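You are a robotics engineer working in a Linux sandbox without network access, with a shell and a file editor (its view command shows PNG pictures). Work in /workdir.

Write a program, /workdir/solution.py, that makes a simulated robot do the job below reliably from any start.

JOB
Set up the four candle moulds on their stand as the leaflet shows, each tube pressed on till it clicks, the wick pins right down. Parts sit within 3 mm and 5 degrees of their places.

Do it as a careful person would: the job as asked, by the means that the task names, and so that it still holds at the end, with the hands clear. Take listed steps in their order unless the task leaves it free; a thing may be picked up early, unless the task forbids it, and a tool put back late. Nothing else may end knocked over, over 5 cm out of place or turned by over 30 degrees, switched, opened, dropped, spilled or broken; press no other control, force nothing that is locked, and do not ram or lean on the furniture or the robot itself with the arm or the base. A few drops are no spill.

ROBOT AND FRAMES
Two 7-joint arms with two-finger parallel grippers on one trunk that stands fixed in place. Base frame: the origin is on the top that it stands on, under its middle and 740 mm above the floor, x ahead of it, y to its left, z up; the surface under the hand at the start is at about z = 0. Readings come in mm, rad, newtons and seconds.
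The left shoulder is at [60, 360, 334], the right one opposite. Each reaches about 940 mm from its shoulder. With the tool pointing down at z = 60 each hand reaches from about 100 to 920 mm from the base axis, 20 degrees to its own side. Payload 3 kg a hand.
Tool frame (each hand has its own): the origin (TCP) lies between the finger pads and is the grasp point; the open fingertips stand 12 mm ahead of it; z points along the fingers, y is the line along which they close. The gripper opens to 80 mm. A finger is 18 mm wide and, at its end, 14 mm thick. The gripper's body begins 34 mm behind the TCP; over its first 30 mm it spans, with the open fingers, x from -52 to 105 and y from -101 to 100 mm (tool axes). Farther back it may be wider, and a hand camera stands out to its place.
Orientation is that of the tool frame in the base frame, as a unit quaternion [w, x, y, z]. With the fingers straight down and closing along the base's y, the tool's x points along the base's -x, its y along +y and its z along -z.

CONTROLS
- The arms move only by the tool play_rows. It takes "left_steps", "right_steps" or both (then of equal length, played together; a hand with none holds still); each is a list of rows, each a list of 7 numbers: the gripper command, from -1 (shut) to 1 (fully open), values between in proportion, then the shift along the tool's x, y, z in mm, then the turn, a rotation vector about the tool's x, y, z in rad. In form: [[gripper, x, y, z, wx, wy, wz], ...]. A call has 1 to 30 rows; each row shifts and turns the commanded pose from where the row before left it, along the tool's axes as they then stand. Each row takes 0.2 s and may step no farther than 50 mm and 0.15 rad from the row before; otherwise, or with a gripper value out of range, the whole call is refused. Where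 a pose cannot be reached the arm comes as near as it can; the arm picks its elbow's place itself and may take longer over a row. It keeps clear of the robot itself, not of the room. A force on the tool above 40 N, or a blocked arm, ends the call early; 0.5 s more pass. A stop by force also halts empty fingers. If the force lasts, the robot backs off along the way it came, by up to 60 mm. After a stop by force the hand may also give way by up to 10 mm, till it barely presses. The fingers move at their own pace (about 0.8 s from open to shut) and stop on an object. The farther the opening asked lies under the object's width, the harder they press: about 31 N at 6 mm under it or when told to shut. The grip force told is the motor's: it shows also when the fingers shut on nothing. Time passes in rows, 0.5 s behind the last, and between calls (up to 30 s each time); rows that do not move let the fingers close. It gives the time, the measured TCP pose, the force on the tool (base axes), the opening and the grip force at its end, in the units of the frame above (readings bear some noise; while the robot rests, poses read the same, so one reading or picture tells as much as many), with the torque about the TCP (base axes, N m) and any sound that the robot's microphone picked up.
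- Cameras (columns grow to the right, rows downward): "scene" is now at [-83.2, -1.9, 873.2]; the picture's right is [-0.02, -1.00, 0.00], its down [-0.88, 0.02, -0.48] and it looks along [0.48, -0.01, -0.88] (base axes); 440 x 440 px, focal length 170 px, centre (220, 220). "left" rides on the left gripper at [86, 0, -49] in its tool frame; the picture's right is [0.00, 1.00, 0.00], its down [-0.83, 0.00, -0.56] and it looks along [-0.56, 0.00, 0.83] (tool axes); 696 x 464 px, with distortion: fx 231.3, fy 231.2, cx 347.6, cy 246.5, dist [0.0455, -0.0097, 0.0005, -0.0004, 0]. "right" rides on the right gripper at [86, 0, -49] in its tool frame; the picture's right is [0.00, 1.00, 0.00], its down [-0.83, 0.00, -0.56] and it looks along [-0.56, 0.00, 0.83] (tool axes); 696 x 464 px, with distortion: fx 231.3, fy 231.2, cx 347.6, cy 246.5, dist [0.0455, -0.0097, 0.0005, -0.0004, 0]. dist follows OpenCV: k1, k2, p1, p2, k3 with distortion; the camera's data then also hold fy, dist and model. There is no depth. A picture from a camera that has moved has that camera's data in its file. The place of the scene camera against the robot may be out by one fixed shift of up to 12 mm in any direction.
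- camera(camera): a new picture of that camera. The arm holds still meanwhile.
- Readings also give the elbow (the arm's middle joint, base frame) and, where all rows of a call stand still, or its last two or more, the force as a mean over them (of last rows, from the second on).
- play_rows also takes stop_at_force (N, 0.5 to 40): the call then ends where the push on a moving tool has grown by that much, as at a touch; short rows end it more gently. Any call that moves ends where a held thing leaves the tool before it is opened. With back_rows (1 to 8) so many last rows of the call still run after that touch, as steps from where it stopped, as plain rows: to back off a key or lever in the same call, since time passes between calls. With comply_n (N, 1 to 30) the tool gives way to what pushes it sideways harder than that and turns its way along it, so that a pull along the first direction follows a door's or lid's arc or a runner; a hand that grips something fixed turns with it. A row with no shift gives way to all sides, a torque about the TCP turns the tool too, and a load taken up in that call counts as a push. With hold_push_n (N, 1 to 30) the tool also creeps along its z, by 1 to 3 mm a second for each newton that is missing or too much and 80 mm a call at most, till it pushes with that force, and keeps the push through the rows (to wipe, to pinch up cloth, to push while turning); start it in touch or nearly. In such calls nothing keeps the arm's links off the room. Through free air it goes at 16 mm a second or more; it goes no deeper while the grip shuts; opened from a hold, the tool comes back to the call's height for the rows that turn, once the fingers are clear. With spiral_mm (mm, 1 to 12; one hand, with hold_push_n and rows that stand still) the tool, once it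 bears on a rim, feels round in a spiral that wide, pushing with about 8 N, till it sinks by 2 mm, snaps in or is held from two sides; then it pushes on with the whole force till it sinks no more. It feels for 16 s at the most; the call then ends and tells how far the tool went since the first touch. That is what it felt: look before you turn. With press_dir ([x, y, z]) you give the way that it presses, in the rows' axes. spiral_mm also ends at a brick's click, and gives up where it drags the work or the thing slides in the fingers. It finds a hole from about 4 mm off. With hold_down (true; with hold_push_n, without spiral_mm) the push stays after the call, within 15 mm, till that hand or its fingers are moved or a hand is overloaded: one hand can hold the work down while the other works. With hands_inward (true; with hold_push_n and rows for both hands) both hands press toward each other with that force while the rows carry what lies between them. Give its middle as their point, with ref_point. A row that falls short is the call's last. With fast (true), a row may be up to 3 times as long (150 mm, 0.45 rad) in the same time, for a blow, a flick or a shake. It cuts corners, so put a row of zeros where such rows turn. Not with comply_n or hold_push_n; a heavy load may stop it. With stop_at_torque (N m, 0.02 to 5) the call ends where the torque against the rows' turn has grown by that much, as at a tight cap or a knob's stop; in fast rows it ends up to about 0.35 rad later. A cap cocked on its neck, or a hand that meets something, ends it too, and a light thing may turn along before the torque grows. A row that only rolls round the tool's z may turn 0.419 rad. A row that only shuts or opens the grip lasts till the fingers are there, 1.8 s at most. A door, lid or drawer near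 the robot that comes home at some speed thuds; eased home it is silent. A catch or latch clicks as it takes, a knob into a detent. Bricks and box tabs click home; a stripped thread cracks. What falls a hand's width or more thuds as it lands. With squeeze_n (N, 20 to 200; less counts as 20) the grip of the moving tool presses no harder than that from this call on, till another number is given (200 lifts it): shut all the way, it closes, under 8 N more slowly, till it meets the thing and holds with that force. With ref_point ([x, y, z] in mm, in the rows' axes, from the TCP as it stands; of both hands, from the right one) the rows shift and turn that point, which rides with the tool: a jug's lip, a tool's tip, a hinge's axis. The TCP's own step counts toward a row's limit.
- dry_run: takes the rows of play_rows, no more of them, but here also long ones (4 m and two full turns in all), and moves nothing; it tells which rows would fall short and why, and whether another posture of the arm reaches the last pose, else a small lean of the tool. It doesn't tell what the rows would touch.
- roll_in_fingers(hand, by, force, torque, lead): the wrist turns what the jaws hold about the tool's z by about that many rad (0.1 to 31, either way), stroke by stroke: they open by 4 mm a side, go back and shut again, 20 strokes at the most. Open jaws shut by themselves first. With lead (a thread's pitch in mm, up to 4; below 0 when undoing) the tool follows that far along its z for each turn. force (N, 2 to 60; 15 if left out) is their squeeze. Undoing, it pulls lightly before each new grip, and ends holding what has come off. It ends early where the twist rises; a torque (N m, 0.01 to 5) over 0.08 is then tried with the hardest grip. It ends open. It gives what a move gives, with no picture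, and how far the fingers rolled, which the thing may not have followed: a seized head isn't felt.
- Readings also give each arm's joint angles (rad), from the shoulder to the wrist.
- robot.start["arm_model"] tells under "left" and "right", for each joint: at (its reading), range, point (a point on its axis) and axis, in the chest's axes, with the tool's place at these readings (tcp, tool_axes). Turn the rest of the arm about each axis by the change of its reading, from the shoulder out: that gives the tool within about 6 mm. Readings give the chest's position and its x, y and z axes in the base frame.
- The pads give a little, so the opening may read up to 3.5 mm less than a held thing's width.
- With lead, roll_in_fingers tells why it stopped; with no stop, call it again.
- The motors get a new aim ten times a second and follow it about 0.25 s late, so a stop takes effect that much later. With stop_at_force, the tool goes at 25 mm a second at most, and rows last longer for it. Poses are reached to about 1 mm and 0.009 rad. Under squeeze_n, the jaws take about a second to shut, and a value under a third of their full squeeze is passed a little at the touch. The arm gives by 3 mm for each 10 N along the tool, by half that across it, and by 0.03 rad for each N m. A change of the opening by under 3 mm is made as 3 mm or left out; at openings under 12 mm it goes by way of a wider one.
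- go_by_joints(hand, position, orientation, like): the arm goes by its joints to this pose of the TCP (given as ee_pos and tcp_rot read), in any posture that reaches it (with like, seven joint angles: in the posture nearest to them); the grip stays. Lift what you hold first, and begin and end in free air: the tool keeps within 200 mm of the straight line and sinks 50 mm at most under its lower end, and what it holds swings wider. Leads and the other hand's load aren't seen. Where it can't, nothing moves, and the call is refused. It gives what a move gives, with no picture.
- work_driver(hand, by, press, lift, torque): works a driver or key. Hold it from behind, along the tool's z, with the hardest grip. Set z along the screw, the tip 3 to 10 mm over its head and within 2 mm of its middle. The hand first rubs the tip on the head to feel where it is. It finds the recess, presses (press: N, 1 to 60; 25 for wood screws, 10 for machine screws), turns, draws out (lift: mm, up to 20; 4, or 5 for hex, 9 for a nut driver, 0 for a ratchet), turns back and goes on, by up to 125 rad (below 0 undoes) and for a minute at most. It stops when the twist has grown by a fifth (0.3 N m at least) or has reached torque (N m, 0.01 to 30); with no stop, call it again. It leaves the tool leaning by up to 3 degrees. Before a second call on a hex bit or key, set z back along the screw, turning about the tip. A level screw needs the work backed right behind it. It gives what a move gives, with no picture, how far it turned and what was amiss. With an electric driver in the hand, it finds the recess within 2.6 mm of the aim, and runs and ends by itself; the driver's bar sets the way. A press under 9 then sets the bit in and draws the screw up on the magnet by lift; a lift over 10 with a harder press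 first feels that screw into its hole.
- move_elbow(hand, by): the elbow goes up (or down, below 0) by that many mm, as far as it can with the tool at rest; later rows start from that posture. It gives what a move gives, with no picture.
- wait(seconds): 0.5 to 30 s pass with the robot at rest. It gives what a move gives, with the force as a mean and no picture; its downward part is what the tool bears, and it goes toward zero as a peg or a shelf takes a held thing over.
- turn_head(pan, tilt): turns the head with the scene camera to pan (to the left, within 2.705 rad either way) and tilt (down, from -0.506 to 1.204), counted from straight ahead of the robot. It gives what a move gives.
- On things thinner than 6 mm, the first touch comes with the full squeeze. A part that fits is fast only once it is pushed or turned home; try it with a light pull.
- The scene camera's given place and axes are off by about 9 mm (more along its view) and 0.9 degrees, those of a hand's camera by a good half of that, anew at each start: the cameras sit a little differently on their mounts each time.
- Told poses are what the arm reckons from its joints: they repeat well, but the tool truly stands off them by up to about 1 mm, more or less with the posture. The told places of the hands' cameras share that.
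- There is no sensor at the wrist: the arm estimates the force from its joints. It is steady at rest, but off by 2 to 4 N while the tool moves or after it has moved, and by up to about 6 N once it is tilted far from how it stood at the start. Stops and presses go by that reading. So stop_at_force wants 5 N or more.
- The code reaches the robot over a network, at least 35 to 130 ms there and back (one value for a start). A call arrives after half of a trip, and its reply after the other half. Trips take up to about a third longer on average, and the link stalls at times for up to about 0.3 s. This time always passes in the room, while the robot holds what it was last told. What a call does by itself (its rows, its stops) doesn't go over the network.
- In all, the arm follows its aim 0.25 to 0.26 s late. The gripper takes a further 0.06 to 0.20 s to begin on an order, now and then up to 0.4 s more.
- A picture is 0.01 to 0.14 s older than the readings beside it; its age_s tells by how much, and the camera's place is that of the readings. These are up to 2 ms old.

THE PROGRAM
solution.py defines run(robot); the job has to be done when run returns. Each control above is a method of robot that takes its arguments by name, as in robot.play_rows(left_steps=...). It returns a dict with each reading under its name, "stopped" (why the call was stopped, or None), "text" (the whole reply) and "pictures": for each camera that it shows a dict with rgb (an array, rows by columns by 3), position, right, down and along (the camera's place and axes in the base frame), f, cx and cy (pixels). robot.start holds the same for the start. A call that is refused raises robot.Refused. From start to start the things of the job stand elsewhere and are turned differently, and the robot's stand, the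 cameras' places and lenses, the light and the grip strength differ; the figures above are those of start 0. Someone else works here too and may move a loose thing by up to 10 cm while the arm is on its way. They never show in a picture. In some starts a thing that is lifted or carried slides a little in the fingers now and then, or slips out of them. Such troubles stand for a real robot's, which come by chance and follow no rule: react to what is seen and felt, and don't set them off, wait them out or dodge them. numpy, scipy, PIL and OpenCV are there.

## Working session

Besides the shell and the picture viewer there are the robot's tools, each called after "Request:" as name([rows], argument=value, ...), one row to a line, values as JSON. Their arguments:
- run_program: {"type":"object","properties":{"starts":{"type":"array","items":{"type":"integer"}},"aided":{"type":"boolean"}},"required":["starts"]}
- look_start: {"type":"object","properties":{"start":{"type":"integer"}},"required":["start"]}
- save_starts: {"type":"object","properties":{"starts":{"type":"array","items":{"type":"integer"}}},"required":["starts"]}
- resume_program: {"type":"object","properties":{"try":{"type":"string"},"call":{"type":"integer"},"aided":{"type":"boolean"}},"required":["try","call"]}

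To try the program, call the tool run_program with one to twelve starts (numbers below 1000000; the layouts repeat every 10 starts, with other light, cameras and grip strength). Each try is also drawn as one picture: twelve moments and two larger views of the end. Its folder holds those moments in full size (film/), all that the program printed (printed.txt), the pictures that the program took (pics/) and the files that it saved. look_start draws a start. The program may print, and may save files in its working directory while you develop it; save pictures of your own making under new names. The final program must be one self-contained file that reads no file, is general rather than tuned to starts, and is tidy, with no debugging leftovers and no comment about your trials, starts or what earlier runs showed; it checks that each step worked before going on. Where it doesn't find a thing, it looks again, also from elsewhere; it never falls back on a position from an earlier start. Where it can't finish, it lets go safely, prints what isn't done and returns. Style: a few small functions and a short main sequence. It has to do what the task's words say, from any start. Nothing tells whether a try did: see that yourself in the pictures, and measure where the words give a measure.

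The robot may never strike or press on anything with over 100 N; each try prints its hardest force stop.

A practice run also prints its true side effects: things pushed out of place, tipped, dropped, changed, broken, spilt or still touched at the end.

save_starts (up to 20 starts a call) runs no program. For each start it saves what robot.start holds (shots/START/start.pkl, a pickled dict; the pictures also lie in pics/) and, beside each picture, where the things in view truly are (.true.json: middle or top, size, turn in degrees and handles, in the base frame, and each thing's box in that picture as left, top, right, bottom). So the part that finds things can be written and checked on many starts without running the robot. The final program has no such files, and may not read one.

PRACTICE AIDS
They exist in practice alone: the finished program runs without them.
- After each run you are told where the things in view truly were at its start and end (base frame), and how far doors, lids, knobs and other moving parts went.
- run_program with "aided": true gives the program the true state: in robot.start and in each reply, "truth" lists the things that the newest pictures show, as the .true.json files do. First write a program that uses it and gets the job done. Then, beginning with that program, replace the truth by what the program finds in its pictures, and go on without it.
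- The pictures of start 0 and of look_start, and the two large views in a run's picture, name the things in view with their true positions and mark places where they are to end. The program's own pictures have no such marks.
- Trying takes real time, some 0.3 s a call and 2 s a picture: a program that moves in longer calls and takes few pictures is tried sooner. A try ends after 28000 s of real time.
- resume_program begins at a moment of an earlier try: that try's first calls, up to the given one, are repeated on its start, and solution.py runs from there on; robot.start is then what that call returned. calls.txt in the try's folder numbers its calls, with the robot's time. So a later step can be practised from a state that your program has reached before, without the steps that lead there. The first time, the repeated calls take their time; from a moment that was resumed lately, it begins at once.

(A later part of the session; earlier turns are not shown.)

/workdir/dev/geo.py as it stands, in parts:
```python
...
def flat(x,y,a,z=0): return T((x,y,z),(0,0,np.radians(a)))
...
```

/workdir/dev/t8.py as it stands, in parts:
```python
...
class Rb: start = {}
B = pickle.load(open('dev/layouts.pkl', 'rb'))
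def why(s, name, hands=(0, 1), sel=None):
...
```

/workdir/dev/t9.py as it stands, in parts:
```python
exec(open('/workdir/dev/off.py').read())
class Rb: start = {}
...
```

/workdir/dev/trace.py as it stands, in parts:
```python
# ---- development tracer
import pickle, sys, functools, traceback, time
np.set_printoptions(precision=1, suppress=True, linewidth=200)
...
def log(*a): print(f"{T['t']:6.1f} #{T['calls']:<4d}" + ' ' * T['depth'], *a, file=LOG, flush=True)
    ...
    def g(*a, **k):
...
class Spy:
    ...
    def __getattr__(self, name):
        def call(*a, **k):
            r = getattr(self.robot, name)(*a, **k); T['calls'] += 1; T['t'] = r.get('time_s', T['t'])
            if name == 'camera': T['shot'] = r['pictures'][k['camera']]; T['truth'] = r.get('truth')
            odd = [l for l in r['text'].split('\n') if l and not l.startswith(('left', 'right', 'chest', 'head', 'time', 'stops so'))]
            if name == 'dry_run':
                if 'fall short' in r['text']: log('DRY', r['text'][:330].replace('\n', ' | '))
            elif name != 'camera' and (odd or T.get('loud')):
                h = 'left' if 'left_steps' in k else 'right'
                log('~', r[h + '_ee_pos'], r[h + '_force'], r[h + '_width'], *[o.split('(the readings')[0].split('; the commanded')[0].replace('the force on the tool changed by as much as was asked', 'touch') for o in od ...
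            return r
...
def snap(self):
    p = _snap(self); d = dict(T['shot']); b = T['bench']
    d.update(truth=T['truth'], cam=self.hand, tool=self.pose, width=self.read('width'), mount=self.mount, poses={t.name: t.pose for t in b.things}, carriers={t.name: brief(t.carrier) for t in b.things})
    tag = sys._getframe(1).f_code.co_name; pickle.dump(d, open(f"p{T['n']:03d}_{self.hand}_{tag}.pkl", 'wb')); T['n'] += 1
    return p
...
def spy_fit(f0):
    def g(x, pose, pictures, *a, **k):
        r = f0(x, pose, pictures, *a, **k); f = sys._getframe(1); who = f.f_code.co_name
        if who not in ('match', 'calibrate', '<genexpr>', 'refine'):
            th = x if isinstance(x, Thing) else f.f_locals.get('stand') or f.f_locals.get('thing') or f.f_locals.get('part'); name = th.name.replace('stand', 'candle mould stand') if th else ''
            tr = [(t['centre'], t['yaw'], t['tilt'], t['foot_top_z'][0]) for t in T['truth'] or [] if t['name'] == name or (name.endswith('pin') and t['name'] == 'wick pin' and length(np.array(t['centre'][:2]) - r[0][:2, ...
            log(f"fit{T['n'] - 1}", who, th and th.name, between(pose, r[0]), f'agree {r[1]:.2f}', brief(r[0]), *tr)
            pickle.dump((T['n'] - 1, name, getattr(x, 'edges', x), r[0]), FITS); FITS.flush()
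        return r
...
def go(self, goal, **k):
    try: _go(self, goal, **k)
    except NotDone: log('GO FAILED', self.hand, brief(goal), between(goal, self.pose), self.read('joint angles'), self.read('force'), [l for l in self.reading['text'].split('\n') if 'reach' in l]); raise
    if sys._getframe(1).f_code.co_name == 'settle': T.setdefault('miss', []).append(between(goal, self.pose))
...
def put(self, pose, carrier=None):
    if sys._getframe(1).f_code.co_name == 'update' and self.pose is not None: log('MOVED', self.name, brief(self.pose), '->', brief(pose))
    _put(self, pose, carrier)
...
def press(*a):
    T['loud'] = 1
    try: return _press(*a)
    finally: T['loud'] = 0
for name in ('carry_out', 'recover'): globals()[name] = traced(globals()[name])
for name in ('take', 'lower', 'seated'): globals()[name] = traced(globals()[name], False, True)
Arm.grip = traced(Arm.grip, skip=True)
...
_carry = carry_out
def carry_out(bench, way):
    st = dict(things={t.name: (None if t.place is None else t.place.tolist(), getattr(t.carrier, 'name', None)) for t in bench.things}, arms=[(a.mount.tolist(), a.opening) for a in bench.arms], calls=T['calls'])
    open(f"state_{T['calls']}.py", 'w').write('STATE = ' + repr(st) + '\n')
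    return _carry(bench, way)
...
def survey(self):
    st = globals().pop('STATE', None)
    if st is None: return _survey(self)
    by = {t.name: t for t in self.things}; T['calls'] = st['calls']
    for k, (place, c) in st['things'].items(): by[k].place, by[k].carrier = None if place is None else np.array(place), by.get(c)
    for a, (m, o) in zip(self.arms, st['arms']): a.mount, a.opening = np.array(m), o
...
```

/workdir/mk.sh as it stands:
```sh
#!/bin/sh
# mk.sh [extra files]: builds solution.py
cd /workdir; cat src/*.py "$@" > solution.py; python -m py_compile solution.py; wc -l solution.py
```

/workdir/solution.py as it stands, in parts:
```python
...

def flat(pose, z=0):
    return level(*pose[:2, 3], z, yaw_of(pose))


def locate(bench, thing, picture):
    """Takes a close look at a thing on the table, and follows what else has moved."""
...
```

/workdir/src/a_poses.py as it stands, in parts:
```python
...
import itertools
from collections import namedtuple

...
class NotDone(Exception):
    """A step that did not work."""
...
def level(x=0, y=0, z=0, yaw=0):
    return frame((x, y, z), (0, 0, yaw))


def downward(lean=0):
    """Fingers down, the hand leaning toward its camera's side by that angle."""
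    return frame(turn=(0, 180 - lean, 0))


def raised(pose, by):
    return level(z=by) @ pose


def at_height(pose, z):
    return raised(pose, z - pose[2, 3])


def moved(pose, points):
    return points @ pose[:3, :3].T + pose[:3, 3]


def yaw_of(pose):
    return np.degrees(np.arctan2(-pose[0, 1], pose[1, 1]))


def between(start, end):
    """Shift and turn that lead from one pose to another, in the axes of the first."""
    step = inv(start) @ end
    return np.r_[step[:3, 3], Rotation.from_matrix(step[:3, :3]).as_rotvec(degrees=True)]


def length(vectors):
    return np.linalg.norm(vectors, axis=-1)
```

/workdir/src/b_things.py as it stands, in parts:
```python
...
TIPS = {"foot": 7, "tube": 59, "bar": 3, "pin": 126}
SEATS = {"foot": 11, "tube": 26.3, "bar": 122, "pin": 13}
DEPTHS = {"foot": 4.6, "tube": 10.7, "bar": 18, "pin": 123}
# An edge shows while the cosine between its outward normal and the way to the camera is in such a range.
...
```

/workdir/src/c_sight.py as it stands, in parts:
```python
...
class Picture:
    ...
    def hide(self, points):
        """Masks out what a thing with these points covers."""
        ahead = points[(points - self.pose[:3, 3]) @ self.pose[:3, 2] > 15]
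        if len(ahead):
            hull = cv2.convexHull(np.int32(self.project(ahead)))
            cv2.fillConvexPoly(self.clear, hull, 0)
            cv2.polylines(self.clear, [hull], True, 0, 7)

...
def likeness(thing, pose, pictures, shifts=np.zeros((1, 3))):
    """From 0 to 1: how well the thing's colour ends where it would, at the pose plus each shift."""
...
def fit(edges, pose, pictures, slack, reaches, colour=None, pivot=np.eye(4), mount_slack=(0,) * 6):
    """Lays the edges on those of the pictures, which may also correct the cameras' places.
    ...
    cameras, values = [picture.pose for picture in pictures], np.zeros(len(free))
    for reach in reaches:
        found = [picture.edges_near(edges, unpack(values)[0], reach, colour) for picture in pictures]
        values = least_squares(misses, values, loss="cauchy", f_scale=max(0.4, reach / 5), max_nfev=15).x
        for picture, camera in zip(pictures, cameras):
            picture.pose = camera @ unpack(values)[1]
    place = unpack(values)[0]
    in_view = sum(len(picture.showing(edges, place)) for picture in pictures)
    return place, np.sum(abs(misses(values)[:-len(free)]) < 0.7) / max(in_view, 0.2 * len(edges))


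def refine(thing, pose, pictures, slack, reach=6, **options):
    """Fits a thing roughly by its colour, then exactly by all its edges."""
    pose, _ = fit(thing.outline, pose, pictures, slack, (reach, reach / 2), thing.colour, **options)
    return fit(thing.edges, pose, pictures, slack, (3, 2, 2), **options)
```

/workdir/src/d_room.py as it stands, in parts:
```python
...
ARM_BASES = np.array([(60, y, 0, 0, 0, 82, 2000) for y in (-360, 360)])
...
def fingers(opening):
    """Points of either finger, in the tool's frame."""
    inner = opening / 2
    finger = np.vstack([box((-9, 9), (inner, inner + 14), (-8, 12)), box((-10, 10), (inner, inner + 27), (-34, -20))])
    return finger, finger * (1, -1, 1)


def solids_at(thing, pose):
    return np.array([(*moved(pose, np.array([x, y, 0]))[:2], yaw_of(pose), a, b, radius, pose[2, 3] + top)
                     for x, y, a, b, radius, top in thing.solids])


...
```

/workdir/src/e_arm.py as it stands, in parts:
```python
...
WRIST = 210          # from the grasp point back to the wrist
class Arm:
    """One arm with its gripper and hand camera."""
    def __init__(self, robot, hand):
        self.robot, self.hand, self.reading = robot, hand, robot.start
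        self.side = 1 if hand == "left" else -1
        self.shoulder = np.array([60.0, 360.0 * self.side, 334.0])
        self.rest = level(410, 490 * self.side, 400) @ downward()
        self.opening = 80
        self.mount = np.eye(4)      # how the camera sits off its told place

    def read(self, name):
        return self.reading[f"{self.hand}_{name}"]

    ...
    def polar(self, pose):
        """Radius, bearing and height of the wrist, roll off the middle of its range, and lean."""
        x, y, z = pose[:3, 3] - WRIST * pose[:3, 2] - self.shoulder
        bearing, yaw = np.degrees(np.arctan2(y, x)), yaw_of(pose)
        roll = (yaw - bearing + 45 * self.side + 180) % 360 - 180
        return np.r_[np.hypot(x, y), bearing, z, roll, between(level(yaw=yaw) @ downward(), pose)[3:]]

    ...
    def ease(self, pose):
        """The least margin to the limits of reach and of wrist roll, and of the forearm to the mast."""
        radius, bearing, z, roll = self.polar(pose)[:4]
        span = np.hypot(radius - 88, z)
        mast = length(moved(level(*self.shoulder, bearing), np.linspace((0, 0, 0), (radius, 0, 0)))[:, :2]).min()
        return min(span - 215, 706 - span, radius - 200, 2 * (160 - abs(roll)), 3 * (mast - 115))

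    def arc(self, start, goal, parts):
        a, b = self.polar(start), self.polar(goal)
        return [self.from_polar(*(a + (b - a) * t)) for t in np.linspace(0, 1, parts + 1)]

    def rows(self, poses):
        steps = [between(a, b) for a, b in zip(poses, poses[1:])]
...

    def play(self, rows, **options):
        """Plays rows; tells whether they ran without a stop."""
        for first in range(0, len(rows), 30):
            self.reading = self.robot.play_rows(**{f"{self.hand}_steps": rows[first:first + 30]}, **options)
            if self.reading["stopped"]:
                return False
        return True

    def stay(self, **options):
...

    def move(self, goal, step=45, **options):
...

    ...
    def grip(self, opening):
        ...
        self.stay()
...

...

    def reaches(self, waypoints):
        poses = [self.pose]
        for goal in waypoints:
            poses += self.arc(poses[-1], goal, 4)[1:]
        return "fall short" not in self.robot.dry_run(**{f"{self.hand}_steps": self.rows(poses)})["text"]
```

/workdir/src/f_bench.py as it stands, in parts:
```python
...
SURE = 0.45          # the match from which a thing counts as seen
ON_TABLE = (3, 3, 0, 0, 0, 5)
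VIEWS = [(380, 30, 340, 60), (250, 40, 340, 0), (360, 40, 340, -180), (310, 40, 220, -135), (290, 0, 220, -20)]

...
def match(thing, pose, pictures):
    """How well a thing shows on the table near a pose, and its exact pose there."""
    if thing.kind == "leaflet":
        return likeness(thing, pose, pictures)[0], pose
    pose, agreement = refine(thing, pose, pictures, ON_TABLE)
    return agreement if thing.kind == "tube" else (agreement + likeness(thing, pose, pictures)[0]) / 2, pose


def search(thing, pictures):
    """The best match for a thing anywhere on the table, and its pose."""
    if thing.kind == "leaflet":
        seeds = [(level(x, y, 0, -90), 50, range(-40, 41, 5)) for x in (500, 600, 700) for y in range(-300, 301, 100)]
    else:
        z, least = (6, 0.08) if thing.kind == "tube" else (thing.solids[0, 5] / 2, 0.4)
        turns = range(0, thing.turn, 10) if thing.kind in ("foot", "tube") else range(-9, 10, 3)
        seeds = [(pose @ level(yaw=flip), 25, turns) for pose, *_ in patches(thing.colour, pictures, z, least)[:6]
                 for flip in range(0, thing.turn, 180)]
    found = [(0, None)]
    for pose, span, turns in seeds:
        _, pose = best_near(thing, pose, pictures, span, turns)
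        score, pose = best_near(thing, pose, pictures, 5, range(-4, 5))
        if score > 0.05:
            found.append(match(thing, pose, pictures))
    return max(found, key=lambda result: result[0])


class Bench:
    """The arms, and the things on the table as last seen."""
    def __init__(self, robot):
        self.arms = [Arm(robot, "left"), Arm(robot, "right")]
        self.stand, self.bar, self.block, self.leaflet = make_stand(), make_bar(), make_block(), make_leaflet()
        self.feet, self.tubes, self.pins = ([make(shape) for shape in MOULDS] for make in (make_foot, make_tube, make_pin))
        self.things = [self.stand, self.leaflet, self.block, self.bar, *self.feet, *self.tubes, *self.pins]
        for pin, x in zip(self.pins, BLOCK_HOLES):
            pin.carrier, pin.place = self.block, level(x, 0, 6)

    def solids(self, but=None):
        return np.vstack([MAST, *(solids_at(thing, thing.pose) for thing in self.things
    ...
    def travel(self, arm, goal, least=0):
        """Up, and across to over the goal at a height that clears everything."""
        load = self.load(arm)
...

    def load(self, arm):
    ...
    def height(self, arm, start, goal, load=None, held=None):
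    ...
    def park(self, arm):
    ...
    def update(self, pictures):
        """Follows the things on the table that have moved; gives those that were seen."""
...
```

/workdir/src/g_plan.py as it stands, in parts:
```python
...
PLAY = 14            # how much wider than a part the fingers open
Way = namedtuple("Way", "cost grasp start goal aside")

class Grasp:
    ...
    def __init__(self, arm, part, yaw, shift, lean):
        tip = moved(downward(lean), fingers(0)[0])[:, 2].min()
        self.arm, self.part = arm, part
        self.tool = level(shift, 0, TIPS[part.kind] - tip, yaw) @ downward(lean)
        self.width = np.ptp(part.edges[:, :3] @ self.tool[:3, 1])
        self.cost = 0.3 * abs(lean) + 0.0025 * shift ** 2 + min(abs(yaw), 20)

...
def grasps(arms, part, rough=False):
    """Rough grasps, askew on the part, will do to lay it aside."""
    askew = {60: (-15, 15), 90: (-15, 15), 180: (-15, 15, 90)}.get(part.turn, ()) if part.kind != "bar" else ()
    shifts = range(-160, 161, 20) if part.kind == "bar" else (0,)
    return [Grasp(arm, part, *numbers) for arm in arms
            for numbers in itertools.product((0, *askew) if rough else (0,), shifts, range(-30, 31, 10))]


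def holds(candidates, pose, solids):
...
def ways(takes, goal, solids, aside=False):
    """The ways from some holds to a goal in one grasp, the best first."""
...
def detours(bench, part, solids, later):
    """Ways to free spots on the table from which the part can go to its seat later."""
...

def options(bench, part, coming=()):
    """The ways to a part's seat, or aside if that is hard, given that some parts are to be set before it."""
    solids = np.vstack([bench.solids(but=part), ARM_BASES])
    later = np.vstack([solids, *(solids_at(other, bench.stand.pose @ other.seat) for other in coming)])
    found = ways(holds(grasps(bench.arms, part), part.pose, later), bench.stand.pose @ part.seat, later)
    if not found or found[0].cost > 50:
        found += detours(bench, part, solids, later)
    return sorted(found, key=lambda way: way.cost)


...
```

View /workdir/v/m.png

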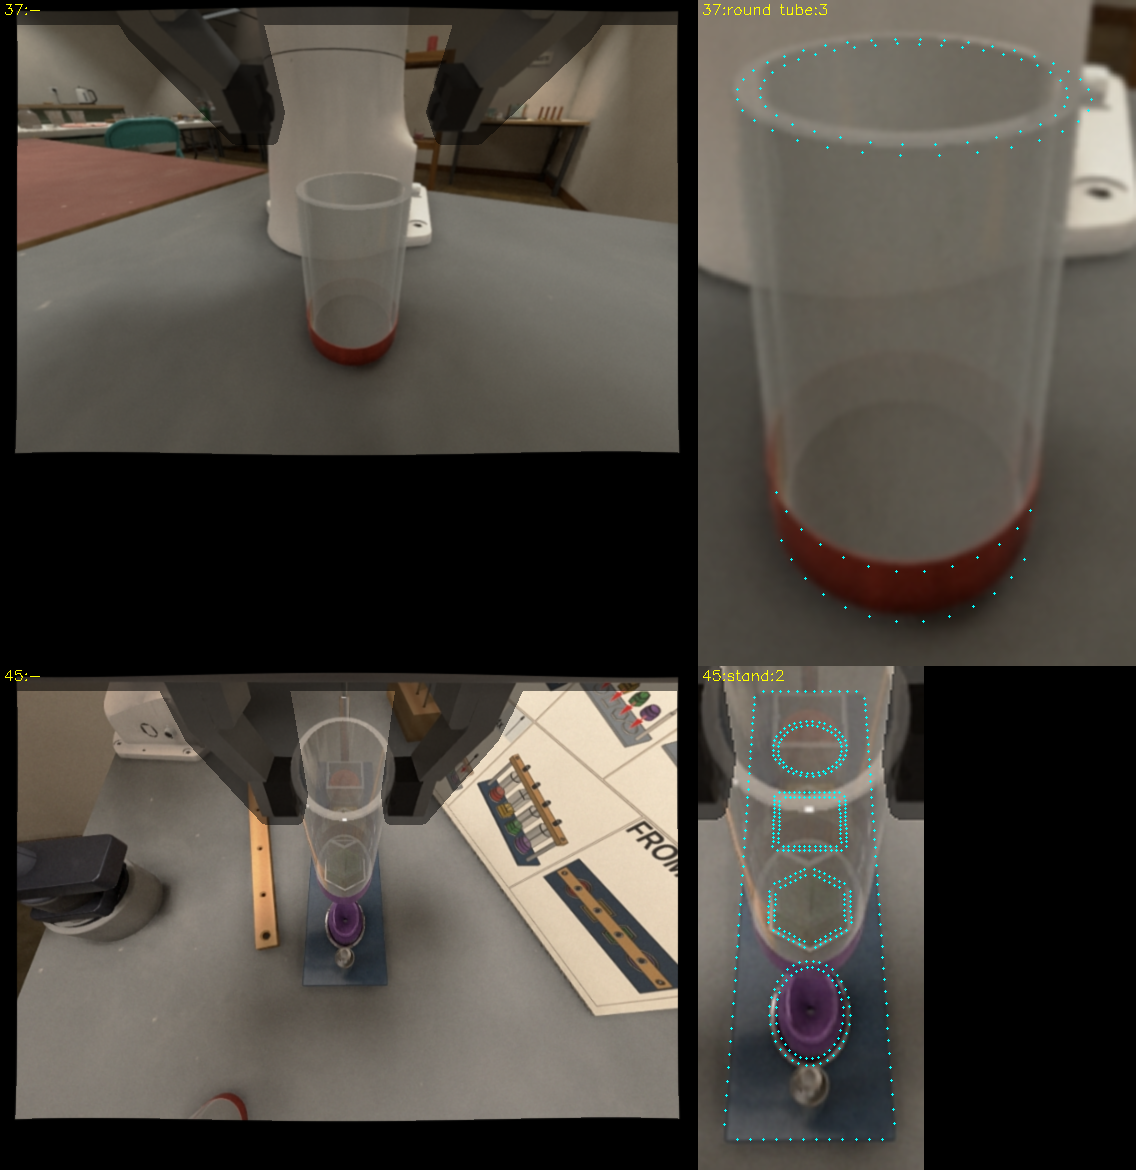

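```bash
cd /workdir; grep -h "seated .* \[" runs/014_start*/log.txt | cut -c14-150 | awk '{$1="";print}' | head -20
python - <<'E'
import re
def sub(f, a, b, n=1):
    s = open(f).read(); assert a in s, (f, a); open(f, 'w').write(s.replace(a, b, n))
sub('src/c_sight.py', "/ max(in_view, 0.2 * len(edges))", "/ max(in_view, 36)")
sub('src/b_things.py', '"tube": 26.3', '"tube": 27')
sub('src/b_things.py', '"tube": 10.7', '"tube": 10')
sub('src/e_arm.py', '''        """The least margin to the limits of reach and of wrist roll, and of the forearm to the mast."""
        radius, bearing, z, roll = self.polar(pose)[:4]
        span = np.hypot(radius - 88, z)
        mast = length(moved(level(*self.shoulder, bearing), np.linspace((0, 0, 0), (radius, 0, 0)))[:, :2]).min()
        return min(span - 215, 706 - span, radius - 200, 2 * (160 - abs(roll)), 3 * (mast - 115))
''', '''        """The least margin to the limits of reach and of wrist roll, to the mast and to the other arm."""
        radius, _, _, roll = self.polar(pose)[:4]
        axis = pose[:3, 2]
        wrist = pose[:3, 3] - WRIST * axis
        outward = np.cross(axis, np.cross((wrist - self.shoulder) * (1, 1, 0), axis))
        span = length(wrist - 88 * outward / length(outward) - self.shoulder)
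        mast = length(np.linspace(self.shoulder, wrist)[:, :2]).min()
        other = length(wrist[:2] - self.shoulder[:2] * (1, -1))
        return min(span - 215, 706 - span, radius - 200, 2 * (160 - abs(roll)), 3 * (mast - 115), other - 200)
''')
sub('src/e_arm.py', '''        self.opening = 80
''', '''        self.opening, self.clicked = 80, False
''')
sub('src/e_arm.py', '''            if self.reading["stopped"]:
''', '''            self.clicked |= "snap" in str(self.reading.get("heard"))
            if self.reading["stopped"]:
''')
sub('src/e_arm.py', '''    def reaches(self, waypoints):
        poses = [self.pose]
        for goal in waypoints:
            poses += self.arc(poses[-1], goal, 4)[1:]
''', '''    def reaches(self, waypoints, shift):
        poses = [self.pose]
        for goal in waypoints:
            poses += self.arc(poses[-1], level(*shift) @ goal, 4)[1:]
''')
sub('src/f_bench.py', "ON_TABLE = (3, 3, 0, 0, 0, 5)\n", "ON_TABLE, NEAR_TABLE = (3, 3, 0, 0, 0, 5), (3, 3, 1, 0, 0, 5)\n")
sub('src/f_bench.py', '''    pose, agreement = refine(thing, pose, pictures, ON_TABLE)
    return agreement if thing.kind == "tube" else (agreement + likeness(thing, pose, pictures)[0]) / 2, pose
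''', '''    pose, score = refine(thing, pose, pictures, NEAR_TABLE)
    return score if thing.kind == "tube" else (score + likeness(thing, pose, pictures)[0]) / 2, flat(pose)
''')
sub('src/f_bench.py', '''    found = [(0, None)]
    for pose, span, turns in seeds:
''', '''    if thing.kind in ("stand", "block") and thing.pose is not None:
        seeds = [seed for seed in seeds if seed[0][:3, 0] @ thing.pose[:3, 0] > 0]
    found = [(0, None)]
    for pose, span, turns in seeds:
''')
sub('src/f_bench.py', '''            pin.carrier, pin.place = self.block, level(x, 0, 6)
''', '''            pin.carrier, pin.place = self.block, level(x, 0, 6)
        self.failures = Counter()
''')
sub('src/a_poses.py', "from collections import namedtuple", "from collections import Counter, namedtuple")
sub('src/a_poses.py', '''def between(start, end):''', '''def flat(pose, z=0):
    return level(*pose[:2, 3], z, yaw_of(pose))


def between(start, end):''')
sub('src/g_plan.py', '''        self.arm, self.part = arm, part
''', '''        self.arm, self.part, self.key = arm, part, (arm, part, yaw, shift, lean)
''')
sub('src/g_plan.py', "shifts, range(-30, 31, 10))]", "shifts, LEANS)]")
sub('src/g_plan.py', '''Way = namedtuple''', '''LEANS = (-45, -30, -20, -10, 0, 10, 20, 30, 45)
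Way = namedtuple''')
s = open('src/g_plan.py').read()
s = s[:s.index('def options')] + '''def look_height(part):
    return 200 + TIPS[part.kind] / 2


def first_possible(bench, candidates):
    """The best way whose paths are clear and well within its arm's reach."""
    tried = Counter()
    for way in sorted(candidates, key=lambda way: way.cost + 15 * bench.failures[way.grasp.key]):
        arm, part, tool = way.grasp.arm, way.grasp.part, way.grasp.tool
        tried[way.grasp, way.start.tobytes()] += 1
        if tried[way.grasp, way.start.tobytes()] > 2 or len(tried) > 40:
            continue
        take, give = way.start @ tool, way.goal @ tool
        bench.park(*(other for other in bench.arms if other is not arm))
        empty = max(look_height(part), bench.height(arm, arm.pose, take))
        loaded = max(give[2, 3] + DEPTHS[part.kind] + 20, bench.height(arm, take, give, part, inv(tool)))
        path = [at_height(take, empty), take, at_height(take, loaded), at_height(give, loaded), give]
        if max(empty, loaded) < 450 and all(arm.reaches([at_height(arm.pose, empty)] + path, (-8, y, 8)) for y in (-8, 8)):
            return way
    return None


def plan(bench, part, coming=()):
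    """A way to a part's seat, or aside if that is hard, given that some parts are to be set before it."""
    solids = np.vstack([bench.solids(but=part), ARM_BASES])
    later = np.vstack([solids, *(solids_at(other, bench.stand.pose @ other.seat) for other in coming)])
    direct = ways(holds(grasps(bench.arms, part), part.pose, later), bench.stand.pose @ part.seat, later)
    return (first_possible(bench, [way for way in direct if way.cost < 50])
            or first_possible(bench, [way for way in direct if way.cost >= 50] + detours(bench, part, solids, later)))


'''
open('src/g_plan.py', 'w').write(s)
E
cat > src/h_moves.py <<'E'
# ---------------------------------------------------------------- handling

HOVER = 40           # the height over a grasp from which the hand takes its last look
TOUCH, FIRM = 8, 34  # N


def locate(bench, thing, picture):
    """Takes a close look at a thing on the table, and follows what else has moved."""
    if thing not in bench.update([picture]):
        raise NotDone(f"the {thing.name} was not seen")
    thing.put(match(thing, thing.pose, [picture])[1])


def locate_stand(bench, picture):
    """Takes a close look at the stand, past the parts on it."""
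    stand, picture = bench.stand, copy.copy(picture)
    picture.clear = picture.clear.copy()
    for part in bench.things:
        if part.carrier is stand:
            picture.hide(moved(part.pose, part.edges[part.edges[:, 2] < 30, :3]))
    pose, agreement = fit(stand.edges, flat(stand.pose), [picture], (2, 2, 1, 0.15, 0.15, 1), (5, 3, 2))
    if agreement < SURE:
        raise NotDone("the stand was not seen")
    stand.put(pose)


def grab(grasp, pose):
    """Goes down over the part at a pose, shuts the fingers on it and lifts it a little."""
    arm, part = grasp.arm, grasp.part
    arm.go(pose @ grasp.tool, stop_at_force=10)
    if not 0.7 * grasp.width < arm.grip(0) < grasp.width + 4:
        raise NotDone(f"the {part.name} was not gripped")
    part.put(arm.pose @ inv(grasp.tool), arm)
    arm.go(raised(arm.pose, 45 if part.kind == "pin" else 20), step=10)


def take(bench, way):
    """Picks a part up and gives the pose that it had, unless things have moved since the way was planned."""
    arm, part, tool = way.grasp.arm, way.grasp.part, way.grasp.tool
    planned, like = bench.solids(), inv(part.pose) @ way.start
    arm.grip(way.grasp.width + PLAY)
    bench.travel(arm, way.start @ tool, least=look_height(part))
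    for _ in range(2):
        locate(bench, part.carrier or part, arm.snap())
        if length((bench.solids() - planned)[:, :2]).max() > 6:
            return None
        arm.go(raised(part.pose @ like @ tool, HOVER))
    origin = part.pose @ like
    grab(way.grasp, origin)
    return origin


def weigh_up(part, picture):
    """Sees how a part sits in the fingers."""
    pose, agreement = refine(part, part.pose, [picture], (2, 1, 2, 0.5, 2, 1.5), 12, pivot=inv(part.place))
    part.put(pose, part.carrier)
    picture.hide(moved(pose, part.edges[:, :3]))


def aim(bench, part, like):
    """The tool's pose at which the part in its fingers is in its seat."""
    picture = part.carrier.snap()
    weigh_up(part, picture)
    if part.kind == "pin":
        bar = refine(bench.bar, bench.bar.pose, [picture], (2, 2, 1, 0.15, 0.15, 0.5))[0]
        seat = bar @ inv(bench.bar.seat) @ part.seat
    else:
        locate_stand(bench, picture)
        seat = bench.stand.pose @ part.seat
    return flat(seat, seat[2, 3]) @ like @ inv(part.place)


def lower(arm, goal):
    """Goes down till it touches; tells how far above the goal that is."""
    arm.move(raised(goal, -5), step=5, stop_at_force=TOUCH)
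    return arm.pose[2, 3] - goal[2, 3]


def feel(arm):
    """Feels round for the opening, pushing lightly downward."""
    arm.stay(hold_push_n=TOUCH, spiral_mm=4, press_dir=(-arm.pose[2, :3]).tolist())


def press(arm):
    """Presses down harder and harder till it clicks; tells whether it did."""
    start = arm.pose
    for _ in range(16):
        if arm.clicked or arm.read("force")[2] > FIRM:
            break
        arm.play(arm.rows([arm.pose, raised(arm.pose, -1.5)]))
    arm.play(arm.rows([arm.pose, raised(arm.pose, 0.3 * max(arm.read("force")[2] - 3, 0))]))
    return arm.clicked


def insert(bench, way):
    """Carries the part in hand to the stand and lets it down into its seat."""
    arm, part = way.grasp.arm, way.grasp.part
    depth, like = DEPTHS[part.kind], inv(bench.stand.pose @ part.seat) @ way.goal
    goal = way.goal @ inv(part.place)
    beside_stand = level(*bench.stand.pose[:2, 1] * 90 * (part.kind == "bar"))
    bench.travel(arm, beside_stand @ goal, least=goal[2, 3] + depth + 20)
    goal = aim(bench, part, like)
    for _ in range(3):
        arm.go(beside_stand @ raised(goal, depth + 12))
        goal = aim(bench, part, like)
        arm.go(raised(goal, depth + 12))
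        arm.go(raised(goal, depth + 4))
        arm.clicked = False
        if lower(arm, goal) > min(depth - 2, 8):
            feel(arm)
            lower(arm, at_height(arm.pose, goal[2, 3]))
        if arm.pose[2, 3] - goal[2, 3] < min(depth - 2, 8) and (part.kind != "tube" or press(arm)):
            return
        arm.go(at_height(arm.pose, goal[2, 3] + depth + 12), step=20)
    raise NotDone(f"the {part.name} did not go in")


def release(grasp):
    """Opens the fingers and goes up; gives the pose at which the part was let go."""
    arm, part = grasp.arm, grasp.part
    pose = part.pose
    arm.grip(grasp.width + PLAY)
    part.put(flat(pose))
    arm.go(raised(arm.pose, HOVER + 10))
    return pose


def set_down(bench, grasp, pose):
    arm, part = grasp.arm, grasp.part
    bench.travel(arm, pose @ inv(part.place), least=TIPS[part.kind] + 60)
    weigh_up(part, arm.snap())
    arm.go(raised(pose @ inv(part.place), 50 if part.kind == "pin" else 15))
    lower(arm, pose @ inv(part.place))
    release(grasp)


def seated(bench, part, picture):
    """Whether the part shows in its seat."""
    part.put(bench.stand.pose @ part.seat, bench.stand)
    locate_stand(bench, picture)
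    pose, agreement = fit(part.edges[part.edges[:, 2] > 5], part.pose, [picture], (1, 1, 3, 2, 2, 2), (6, 3, 2))
    return True


def carry_out(bench, way):
    grasp = way.grasp
    origin = take(bench, way)
    if origin is None:
        return
    try:
        if way.aside:
            return set_down(bench, grasp, way.goal)
        insert(bench, way)
    except NotDone:
        if grasp.part.carrier is grasp.arm and grasp.arm.read("width") > 8:
            set_down(bench, grasp, origin)
        raise
    release(grasp)
    seated(bench, grasp.part, grasp.arm.snap())


E
cat > src/z_main.py <<'E'
# ---------------------------------------------------------------- the job

def recover(bench):
    for arm in bench.arms:
        part = bench.load(arm)
        if part and arm.read("width") > 8:
            raise NotDone(f"the {part.name} is in hand")
        if part:
            part.put(None)
        arm.grip(arm.read("width") + 10)
    bench.survey()
    for thing in bench.things:
        if thing.pose is None:
            raise NotDone(f"the {thing.name} was not found")


def work(bench, parts, coming=()):
    """Moves the parts to their seats, in any order; if others are coming first, only out of their way."""
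    troubles = 0
    for _ in range(3 * len(parts) + 3):
        left = [part for part in parts if part.carrier is not bench.stand]
        if not left:
            return
        way = next(filter(None, (plan(bench, part, coming) for part in left)), None)
        if way is None:
            raise NotDone(f"there is no way to move the {left[0].name}")
        if coming and not way.aside:
            return
        try:
            carry_out(bench, way)
        except NotDone as trouble:
            print(f"Looking again: {trouble}.")
            bench.failures[way.grasp.key] += 1
            recover(bench)
            troubles += 1
            if troubles > 2:
                break
    raise NotDone("too many tries")


def run(robot):
    bench = Bench(robot)
    try:
        bench.survey()
        work(bench, bench.feet)
        work(bench, [bench.bar], coming=bench.tubes)
        for parts in (bench.tubes, [bench.bar], bench.pins):
            work(bench, parts)
        for arm in bench.arms:
            bench.park(arm)
    except NotDone as trouble:
        print(f"Not done: {trouble}.")


E
python - <<'E'
def sub(f, a, b, n=1):
    s = open(f).read(); assert a in s, (f, a); open(f, 'w').write(s.replace(a, b, n))
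f = '/workdir/dev/trace.py'
sub(f, """log('DRY', r['text'][:330].replace('\\n', ' | '))""", """T.setdefault('dry', []).append(r['text'][0] + re.search(r'row (\\d+)', r['text'])[1] + ('O' if 'other arm' in r['text'] else 'B' if "s body" in r['text'] else 'R'))""")
sub(f, "import pickle,", "import re, pickle,")
sub(f, """def carry_out(bench, way):
    st =""", """def carry_out(bench, way):
    if T.get('dry'): log('DRY', len(T['dry']), dict(Counter(T.pop('dry'))))
    st =""")
sub(f, "if who not in ('match', 'calibrate', '<genexpr>', 'refine'):", "if who not in ('match', 'calibrate', '<genexpr>', 'refine') or (who == 'match' and sys._getframe(2).f_code.co_name == 'locate'):")
sub(f, "for name in ('take', 'lower', 'seated')", "for name in ('lower', 'seated', 'press')")
sub(f, "    T['loud'] = 1\n", "    T['loud'] = 0\n")
E
cat > dev/t6.py <<'E'
exec(open('/workdir/dev/off.py').read())
class Rb: start = {}
B = pickle.load(open('dev/layouts.pkl', 'rb'))
def desc(w):
    G = w.grasp; g = between(downward(), level(yaw=-yaw_of(G.tool)) @ G.tool)
    return f'{G.part.name[:3]}{G.part.kind[0]} {G.arm.hand[0]} {w.cost:.0f} l{-g[4]:.0f}' + (f' s{G.tool[0,3]:.0f}' if G.part.kind == 'bar' else '') + (f' ASIDE y{yaw_of(G.tool):.0f} {w.goal[:2,3]} {yaw_of(w.goal):.0f}' if w.aside else '')
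Arm.pose = property(lambda s: s.rest); Arm.reaches = lambda *a: True
for s in map(int, sys.argv[1:]):
    b = Bench(Rb); t0 = time.time()
    for t in b.things[:-4]: t.put(B[s][t.name])
    out = []
    for part in b.feet + [None] + b.tubes + [b.bar] + b.pins:
        if part is None:
            w = plan(b, b.bar, b.tubes)
            if w and w.aside: out.append(desc(w)); b.bar.put(w.goal)
            continue
        for _ in range(3):
            w = plan(b, part); out.append(desc(w) if w else f'**{part.name} none**')
            if not w or not w.aside: break
            part.put(w.goal)
        part.put(b.stand.pose @ part.seat, b.stand)
    print(s, ' | '.join(out), round(time.time() - t0))
E
(python dev/t6.py 1 4 & python dev/t6.py 2 7; wait)
```

```text
 seated round foot [-0.1 -0.2 -0.2 0. 0.2 -0. ] agree 0.92 [314.7 146.8 10.9]@-97.5 ([315.0, 147.0, 24.0], -179.0, 0, 11.0)
 seated square foot [ 0.9 0.1 0.9 0.1 -0.3 -0. ] agree 1.00 [305.9 73.9 11.8]@-97.5 ([306.0, 74.0, 24.0], -98.0, 0, 11.0)
 seated hexagonal foot [-0.3 0.2 0.5 0. -0.4 -0.3] agree 0.93 [296.6 4. 11.1]@-97.8 ([297.0, 4.0, 24.0], 142.0, 0, 11.0)
 seated oval foot [-0.3 0.3 -0. -0.3 0.4 1.4] agree 0.87 [287.2 -67.4 10.8]@-96.1 ([288.0, -67.0, 24.0], -96.0, 0, 11.0)
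 seated square tube [-0.2 0.2 1.3 -0.3 0.4 0.1] agree 0.85 [306. 74.6 27.3]@-97.4 ([306.0, 76.0, 67.0], -8.0, 0, 27.0)
 seated hexagonal tube [ 0.9 -0.2 0.8 -0. -0.1 0.3] agree 0.96 [295.7 3.5 27.2]@-97.1 ([296.0, 4.0, 67.0], -157.0, 0, 27.0)
 seated round foot [-0.2 0. -0.2 0.5 -0.2 0. ] agree 0.87 [301.3 133.1 10.8]@-86.8 ([301.0, 133.0, 24.0], -91.0, 0, 11.0)
 seated square foot [-0. 0.1 0.5 0.1 0.3 0.3] agree 0.87 [304.9 61.5 11.3]@-86.5 ([305.0, 60.0, 24.0], -86.0, 0, 11.0)
 seated hexagonal foot [ 0. 0.2 0.2 0.4 -0.4 -0.7] agree 0.87 [309.6 -10.8 10.7]@-87.6 ([309.0, -11.0, 24.0], -148.0, 0, 11.0
 seated oval foot [ 0.1 0.2 -0.1 1.1 0.1 0.4] agree 0.83 [314.2 -82.4 10.3]@-86.3 ([314.0, -82.0, 24.0], 94.0, 0, 11.0)
 seated square tube [ 0.2 -0.2 1.3 -0.1 0.2 0.1] agree 0.90 [304.6 61.7 27.6]@-86.7 ([305.0, 61.0, 67.0], 3.0, 0, 27.0)
 seated hexagonal tube [-0.4 0.1 0.8 -0. -0.1 0. ] agree 0.99 [309.3 -9.7 27.1]@-86.8 ([310.0, -11.0, 67.0], -27.0, 0, 27.0)
 seated round foot [-0. -0.1 -0.3 0.2 -0. -0. ] agree 0.89 [293.9 156.3 10.3]@-91.6 ([295.0, 157.0, 24.0], -80.0, 0, 11.0)
 seated square foot [ 0.3 -0.7 0.7 0.3 0. 0.1] agree 0.95 [291.3 84.5 11.1]@-91.5 ([292.0, 85.0, 24.0], 178.0, 0, 11.0)
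 seated hexagonal foot [ 0.1 0.2 0.4 0.1 0.5 -0.2] agree 0.85 [292.1 11.7 11.5]@-92.2 ([291.0, 13.0, 24.0], -152.0, 0, 11.0)
 seated oval foot [ 0.1 -0.1 0.2 0.4 0.3 1. ] agree 0.94 [290.1 -60.2 11.2]@-90.8 ([289.0, -59.0, 24.0], -91.0, 0, 11.0)
2 rouf r 29 l10 | squf r 28 l10 | hexf l 25 l-10 | ovaf r 102 l20 ASIDE y90 [320. 400.] -0 | ovaf l 55 l20 | rout l 26 l-20 | squt r 22 l-10 | hext l 19 l-0 | ovat r 23 l-10 | wicb r 21 l-0 s40 | roup r 26 l-0 | squp l 26 l-0 | hexp l 25 l-0 | ovap l 25 l-0 13
7 rouf r 37 l10 | squf r 60 l-0 ASIDE y15 [320. 280.] 135 | squf r 20 l-0 | hexf l 29 l-0 | ovaf l 105 l-30 ASIDE y90 [360. 440.] -90 | ovaf l 46 l20 | rout l 33 l-20 | squt r 22 l-10 | hext l 23 l10 | ovat l 35 l10 | wicb r 31 l-0 s60 | roup r 25 l-0 | squp r 25 l-0 | hexp l 25 l-0 | ovap l 25 l-0 14
1 rouf l 32 l-10 | squf r 24 l-0 | hexf l 24 l-10 | ovaf l 100 l-45 ASIDE y-0 [440. -40.] 180 | ovaf l 49 l20 | rout l 35 l20 | squt r 15 l-0 | hext l 17 l-0 | ovat r 23 l-10 | wicb r 27 l-0 s40 | roup l 28 l-0 | squp l 26 l-0 | hexp l 25 l-0 | ovap l 24 l-0 11
4 rouf r 26 l-10 | squf r 32 l20 | hexf l 30 l10 | ovaf r 114 l30 ASIDE y90 [360. 320.] 45 | ovaf l 47 l20 | wicb r 65 l-0 s80 ASIDE y-0 [160.  80.] 90 | rout l 37 l30 | squt r 15 l-0 | hext l 18 l-0 | ovat r 23 l-0 | wicb r 25 l-0 s0 | roup l 30 l10 | squp l 26 l-0 | hexp l 25 l-0 | ovap l 24 l-0 23
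```

```bash
cd /workdir; ./mk.sh dev/trace.py
```

```text
1050 solution.py
```

Request:
run_program(starts=[1,2,4,7], aided=true)

```text
start 1: the program ran to its end; ended at 287 s after 205 calls; force stops 0; side effects: pressed on wally+ with the arm or base; picture: runs/015_start1/film.png
truly, at the start (base frame, mm): candle mould stand middle [301.0, 39.0, 70.0], turned -98.0 degrees; round foot middle [363.0, 272.0, 13.0], turned -105.0 degrees; hexagonal foot middle [352.0, 385.0, 13.0], turned -109.0 degrees; wick pin middle [471.0, 410.0, 77.0], turned -87.0 degrees; wick pin middle [473.0, 370.0, 77.0], turned -88.0 degrees; wick pin middle [475.0, 330.0, 77.0], turned -87.0 degrees; wick pin middle [477.0, 290.0, 77.0], turned -87.0 degrees; round tube middle [146.0, -242.0, 40.0], turned -71.0 degrees; square tube middle [452.0, -275.0, 40.0], turned -98.0 degrees; hexagonal tube middle [276.0, -227.0, 40.0], turned -103.0 degrees; oval tube middle [365.0, -220.0, 40.0], turned -113.0 degrees; leaflet middle [588.0, 21.0, 133.0], turned -76.0 degrees; pin block middle [473.0, 349.0, 25.0], turned -87.0 degrees
truly, at the end (base frame, mm): candle mould stand middle [301.0, 39.0, 70.0], turned -98.0 degrees; round foot middle [315.0, 147.0, 24.0], turned -169.0 degrees; square foot middle [306.0, 75.0, 24.0], turned -97.0 degrees; hexagonal foot middle [297.0, 4.0, 24.0], turned 142.0 degrees; oval foot middle [287.0, -66.0, 24.0], turned -98.0 degrees; wick bar middle [179.0, 91.0, 7.0], turned -86.0 degrees; wick pin middle [475.0, 330.0, 77.0], turned -87.0 degrees; wick pin middle [477.0, 290.0, 77.0], turned -87.0 degrees; round tube middle [146.0, -242.0, 40.0], turned -71.0 degrees; square tube middle [452.0, -275.0, 40.0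], turned -98.0 degrees; hexagonal tube middle [277.0, -228.0, 40.0], turned -103.0 degrees; oval tube middle [365.0, -220.0, 40.0], turned -113.0 degrees; pin block middle [473.0, 349.0, 25.0], turned -87.0 degrees; leaflet middle [588.0, 21.0, 133.0], turned -76.0 degrees; square candle middle [660.0, -510.0, 41.0], turned -70.0 degrees; hexagonal candle middle [660.0, -430.0, 41.0], turned -90.0 degrees
Looking again: the left hand did not get where it should.
Not done: the left hand did not get where it should.

start 2: the program ran to its end; ended at 686 s after 496 calls; force stops 0; side effects: none; picture: runs/015_start2/film.png
truly, at the start (base frame, mm): candle mould stand middle [307.0, 25.0, 70.0], turned -87.0 degrees; round foot middle [351.0, 264.0, 13.0], turned -104.0 degrees; hexagonal foot middle [347.0, 364.0, 13.0], turned -76.0 degrees; wick pin middle [477.0, 359.0, 77.0], turned -103.0 degrees; wick pin middle [468.0, 320.0, 77.0], turned -103.0 degrees; wick pin middle [459.0, 281.0, 77.0], turned -103.0 degrees; wick pin middle [450.0, 242.0, 77.0], turned -103.0 degrees; round tube middle [207.0, -250.0, 40.0], turned -121.0 degrees; square tube middle [368.0, -354.0, 40.0], turned -84.0 degrees; hexagonal tube middle [296.0, -221.0, 40.0], turned -96.0 degrees; oval tube middle [372.0, -269.0, 40.0], turned -61.0 degrees; leaflet middle [584.0, -72.0, 133.0], turned -76.0 degrees; pin block middle [463.0, 300.0, 25.0], turned -103.0 degrees
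truly, at the end (base frame, mm): candle mould stand middle [307.0, 25.0, 70.0], turned -87.0 degrees; round foot middle [302.0, 132.0, 24.0], turned -83.0 degrees; square foot middle [305.0, 61.0, 24.0], turned -86.0 degrees; hexagonal foot middle [309.0, -11.0, 24.0], turned -147.0 degrees; oval foot middle [313.0, -83.0, 24.0], turned -85.0 degrees; wick bar middle [308.0, 25.0, 129.0], turned -87.0 degrees; wick pin middle [468.0, 320.0, 77.0], turned -103.0 degrees; wick pin middle [457.0, 280.0, 77.0], turned -103.0 degrees; wick pin middle [485.0, 142.0, 5.0], turned -65.0 degrees; round tube middle [302.0, 132.0, 67.0], turned -179.0 degrees; square tube middle [305.0, 61.0, 67.0], turned 4.0 degrees; hexagonal tube middle [309.0, -11.0, 67.0], turned -27.0 degrees; oval tube middle [313.0, -83.0, 67.0], turned 95.0 degrees; pin block middle [463.0, 300.0, 25.0], turned -103.0 degrees; square candle middle [660.0, -510.0, 41.0], turned -70.0 degrees; hexagonal candle middle [660.0, -430.0, 41.0], turned -90.0 degrees
Looking again: the round mould's pin did not go in.
Looking again: the round mould's pin was not seen.
Looking again: the round mould's pin was not seen.
Not done: too many tries.

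start 4: the program ran to its end; ended at 159 s after 136 calls; force stops 0; side effects: none; picture: runs/015_start4/film.png
truly, at the start (base frame, mm): candle mould stand middle [292.0, 49.0, 70.0], turned -92.0 degrees; round foot middle [376.0, 285.0, 13.0], turned -74.0 degrees; square foot middle [152.0, 247.0, 13.0], turned -124.0 degrees; hexagonal foot middle [423.0, 365.0, 13.0], turned -100.0 degrees; oval foot middle [190.0, 341.0, 13.0], turned -83.0 degrees; wick bar middle [186.0, 11.0, 7.0], turned -86.0 degrees; wick pin middle [530.0, 406.0, 77.0], turned -100.0 degrees; wick pin middle [523.0, 367.0, 77.0], turned -100.0 degrees; wick pin middle [516.0, 327.0, 77.0], turned -100.0 degrees; wick pin middle [509.0, 288.0, 77.0], turned -100.0 degrees; round tube middle [170.0, -292.0, 40.0], turned -113.0 degrees; square tube middle [438.0, -239.0, 40.0], turned -126.0 degrees; hexagonal tube middle [259.0, -184.0, 40.0], turned -79.0 degrees; oval tube middle [443.0, -153.0, 40.0], turned -126.0 degrees; hexagonal candle middle [660.0, -380.0, 41.0], turned -90.0 degrees; square candle middle [660.0, -460.0, 41.0], turned -70.0 degrees
truly, at the end (base frame, mm): candle mould stand middle [292.0, 49.0, 70.0], turned -92.0 degrees; round foot middle [295.0, 157.0, 24.0], turned -74.0 degrees; square foot middle [152.0, 247.0, 13.0], turned -124.0 degrees; hexagonal foot middle [291.0, 13.0, 24.0], turned -151.0 degrees; oval foot middle [190.0, 341.0, 13.0], turned -83.0 degrees; wick bar middle [186.0, 11.0, 7.0], turned -86.0 degrees; round tube middle [170.0, -292.0, 40.0], turned -113.0 degrees; square tube middle [438.0, -239.0, 40.0], turned -126.0 degrees; hexagonal tube middle [259.0, -184.0, 40.0], turned -79.0 degrees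; oval tube middle [443.0, -153.0, 40.0], turned -126.0 degrees; pin block middle [518.0, 346.0, 25.0], turned -100.0 degrees; square candle middle [660.0, -460.0, 41.0], turned -70.0 degrees
Not done: there is no way to move the square foot.

start 7: the program ran to its end; ended at 258 s after 179 calls; force stops 0; side effects: pressed on wally+ with the arm or base; picture: runs/015_start7/film.png
truly, at the start (base frame, mm): candle mould stand middle [331.0, 21.0, 70.0], turned -94.0 degrees; round foot middle [373.0, 267.0, 13.0], turned -81.0 degrees; square foot middle [299.0, 264.0, 13.0], turned -57.0 degrees; hexagonal foot middle [370.0, 354.0, 13.0], turned -75.0 degrees; oval foot middle [252.0, 395.0, 13.0], turned -96.0 degrees; wick bar middle [213.0, 127.0, 7.0], turned -88.0 degrees; wick pin middle [455.0, 319.0, 77.0], turned -91.0 degrees; wick pin middle [455.0, 279.0, 77.0], turned -91.0 degrees; wick pin middle [454.0, 239.0, 77.0], turned -91.0 degrees; wick pin middle [453.0, 199.0, 77.0], turned -91.0 degrees; round tube middle [226.0, -329.0, 40.0], turned -97.0 degrees; square tube middle [349.0, -300.0, 40.0], turned -96.0 degrees; hexagonal tube middle [202.0, -243.0, 40.0], turned -116.0 degrees; oval tube middle [329.0, -208.0, 40.0], turned -96.0 degrees; leaflet middle [563.0, -93.0, 133.0], turned -106.0 degrees; pin block middle [453.0, 258.0, 25.0], turned -91.0 degrees
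truly, at the end (base frame, mm): candle mould stand middle [331.0, 21.0, 70.0], turned -94.0 degrees; round foot middle [338.0, 128.0, 24.0], turned -66.0 degrees; square foot middle [334.0, 56.0, 24.0], turned -94.0 degrees; hexagonal foot middle [328.0, -15.0, 24.0], turned -154.0 degrees; oval foot middle [324.0, -86.0, 24.0], turned -94.0 degrees; wick bar middle [213.0, 127.0, 7.0], turned -88.0 degrees; wick pin middle [455.0, 319.0, 77.0], turned -91.0 degrees; wick pin middle [455.0, 279.0, 77.0], turned -91.0 degrees; wick pin middle [454.0, 239.0, 77.0], turned -91.0 degrees; round tube middle [226.0, -329.0, 40.0], turned -97.0 degrees; square tube middle [349.0, -300.0, 40.0], turned -96.0 degrees; hexagonal tube middle [202.0, -243.0, 40.0], turned -116.0 degrees; oval tube middle [329.0, -208.0, 40.0], turned -96.0 degrees; pin block middle [453.0, 258.0, 25.0], turned -91.0 degrees; leaflet middle [563.0, -93.0, 133.0], turned -106.0 degrees; square candle middle [660.0, -510.0, 41.0], turned -70.0 degrees
Not done: the left hand did not get where it should.
```

```bash
cd /workdir; for s in 1 7; do grep -v " fit\| grip" runs/015_start$s/log.txt | tail -n 12 | cut -c1-260; echo; done; grep "DRY\|carry_out" runs/015_start4/log.txt | cut -c1-200; tail -3 runs/015_start1/calls.txt | cut -c1-300
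```

```text
 235.0 #175  DRY 6 {'l12B': 5, 'l8O': 1}
 235.0 #175  carry_out  <round tube left cost 37 lean 30 shift 0 askew -0 [ 146.  -242.6   73.9]@-144.9 -> [315.3 146.6 100.3]@127.4>
 247.2 #181   MOVED round tube [ 145.6 -242.5    0. ]@155.2 -> [ 145.5 -242.2    0. ]@131.6
 251.9 #183   ~ [147.7, -242.5, 84.2] [-0.9, -1.7, 1.4] 62.0 stopped in row 1 (left hand): touch
 251.9 #183   GO FAILED left [ 147.2 -241.2   73.9]@-168.4 [-5.   1.4 -9.   0.   0.4  0.1] [0.267, 1.164, 1.129, 1.93, -0.719, 0.791, -1.271] [-0.9, -1.7, 1.4] []
 251.9 #183  RAISED in carry_out NotDone('the left hand did not get where it should')
 251.9 #183  recover 
 253.9 #185   survey 
 287.3 #205    ~ [444.2, 278.1, 259.1] [0.1, -0.9, -1.2] 71.9 the left forearm leant on something, up to 248 N hardest press of base, trunk or arm so far: 247 N stopped in row 10 (left hand): the arm was blocked (forearm on something outside)
 287.3 #205    GO FAILED left [410. 490. 260.]@-0.0 [ -34.2 -211.9    0.9    0.3    0.1    8.8] [-1.74, 0.883, 1.998, 2.597, -0.857, 1.182, 0.709] [0.1, -0.9, -1.2] []
 287.3 #205   RAISED in survey NotDone('the left hand did not get where it should')
 287.3 #205  END 20.576608571

 199.3 #132   lower => 0.50
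 201.3 #135   seated => True
 201.3 #137  carry_out  <oval foot left cost 104 lean -30 shift 0 askew 90 [252.3 395.2  21.9]@-6.8 -> [360.  440.   21.9]@-0.0 ASIDE>
 223.1 #152    ~ [360.7, 439.2, 22.2] [-0.1, 0.3, 0.3] 55.2 stopped in row 5 (left hand): touch
 223.1 #152   lower => 0.29
 225.9 #156  carry_out  <oval foot left cost 45 lean 20 shift 0 askew -0 [360.3 439.1  21.4]@-90.0 -> [325.1 -86.4  33.1]@-93.8>
 250.1 #174    ~ [325.2, -85.8, 31.5] [-2.0, 0.9, -1.1] 39.0 stopped in row 3 (left hand): touch
 250.1 #174   lower => -0.04
 252.1 #177   seated => True
 257.8 #179  ~ [479.3, 191.9, 258.8] [-0.6, 0.4, -0.9] 54.0 the left forearm leant on something, up to 207 N hardest press of base, trunk or arm so far: 203 N stopped in row 10 (left hand): the arm was blocked (forearm on something outside)
 257.8 #179  GO FAILED left [410. 490. 260.]@-0.0 [ -69.3 -298.1    1.2    5.4  -10.3   49.3] [1.747, -1.114, -1.309, 2.512, -1.14, 1.157, 0.276] [-0.6, 0.4, -0.9] []
 257.8 #179  END 20.056882254

  63.1 #44   carry_out  <round foot right cost 26 lean -10 shift 0 askew -0 [377.3 288.6  20.4]@-136.6 -> [293.9 156.5  31.4]@-136.6>
 114.9 #86   DRY 8 {'r11B': 6, 'r10B': 2}
 114.9 #86   carry_out  <hexagonal foot left cost 30 lean 10 shift 0 askew -0 [422.4 364.1  20.4]@-40.7 -> [289.9  12.5  31.3]@-91.6>
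203 282.9 s camera
204 283.8 s play_rows
205 287.3 s play_rows
```

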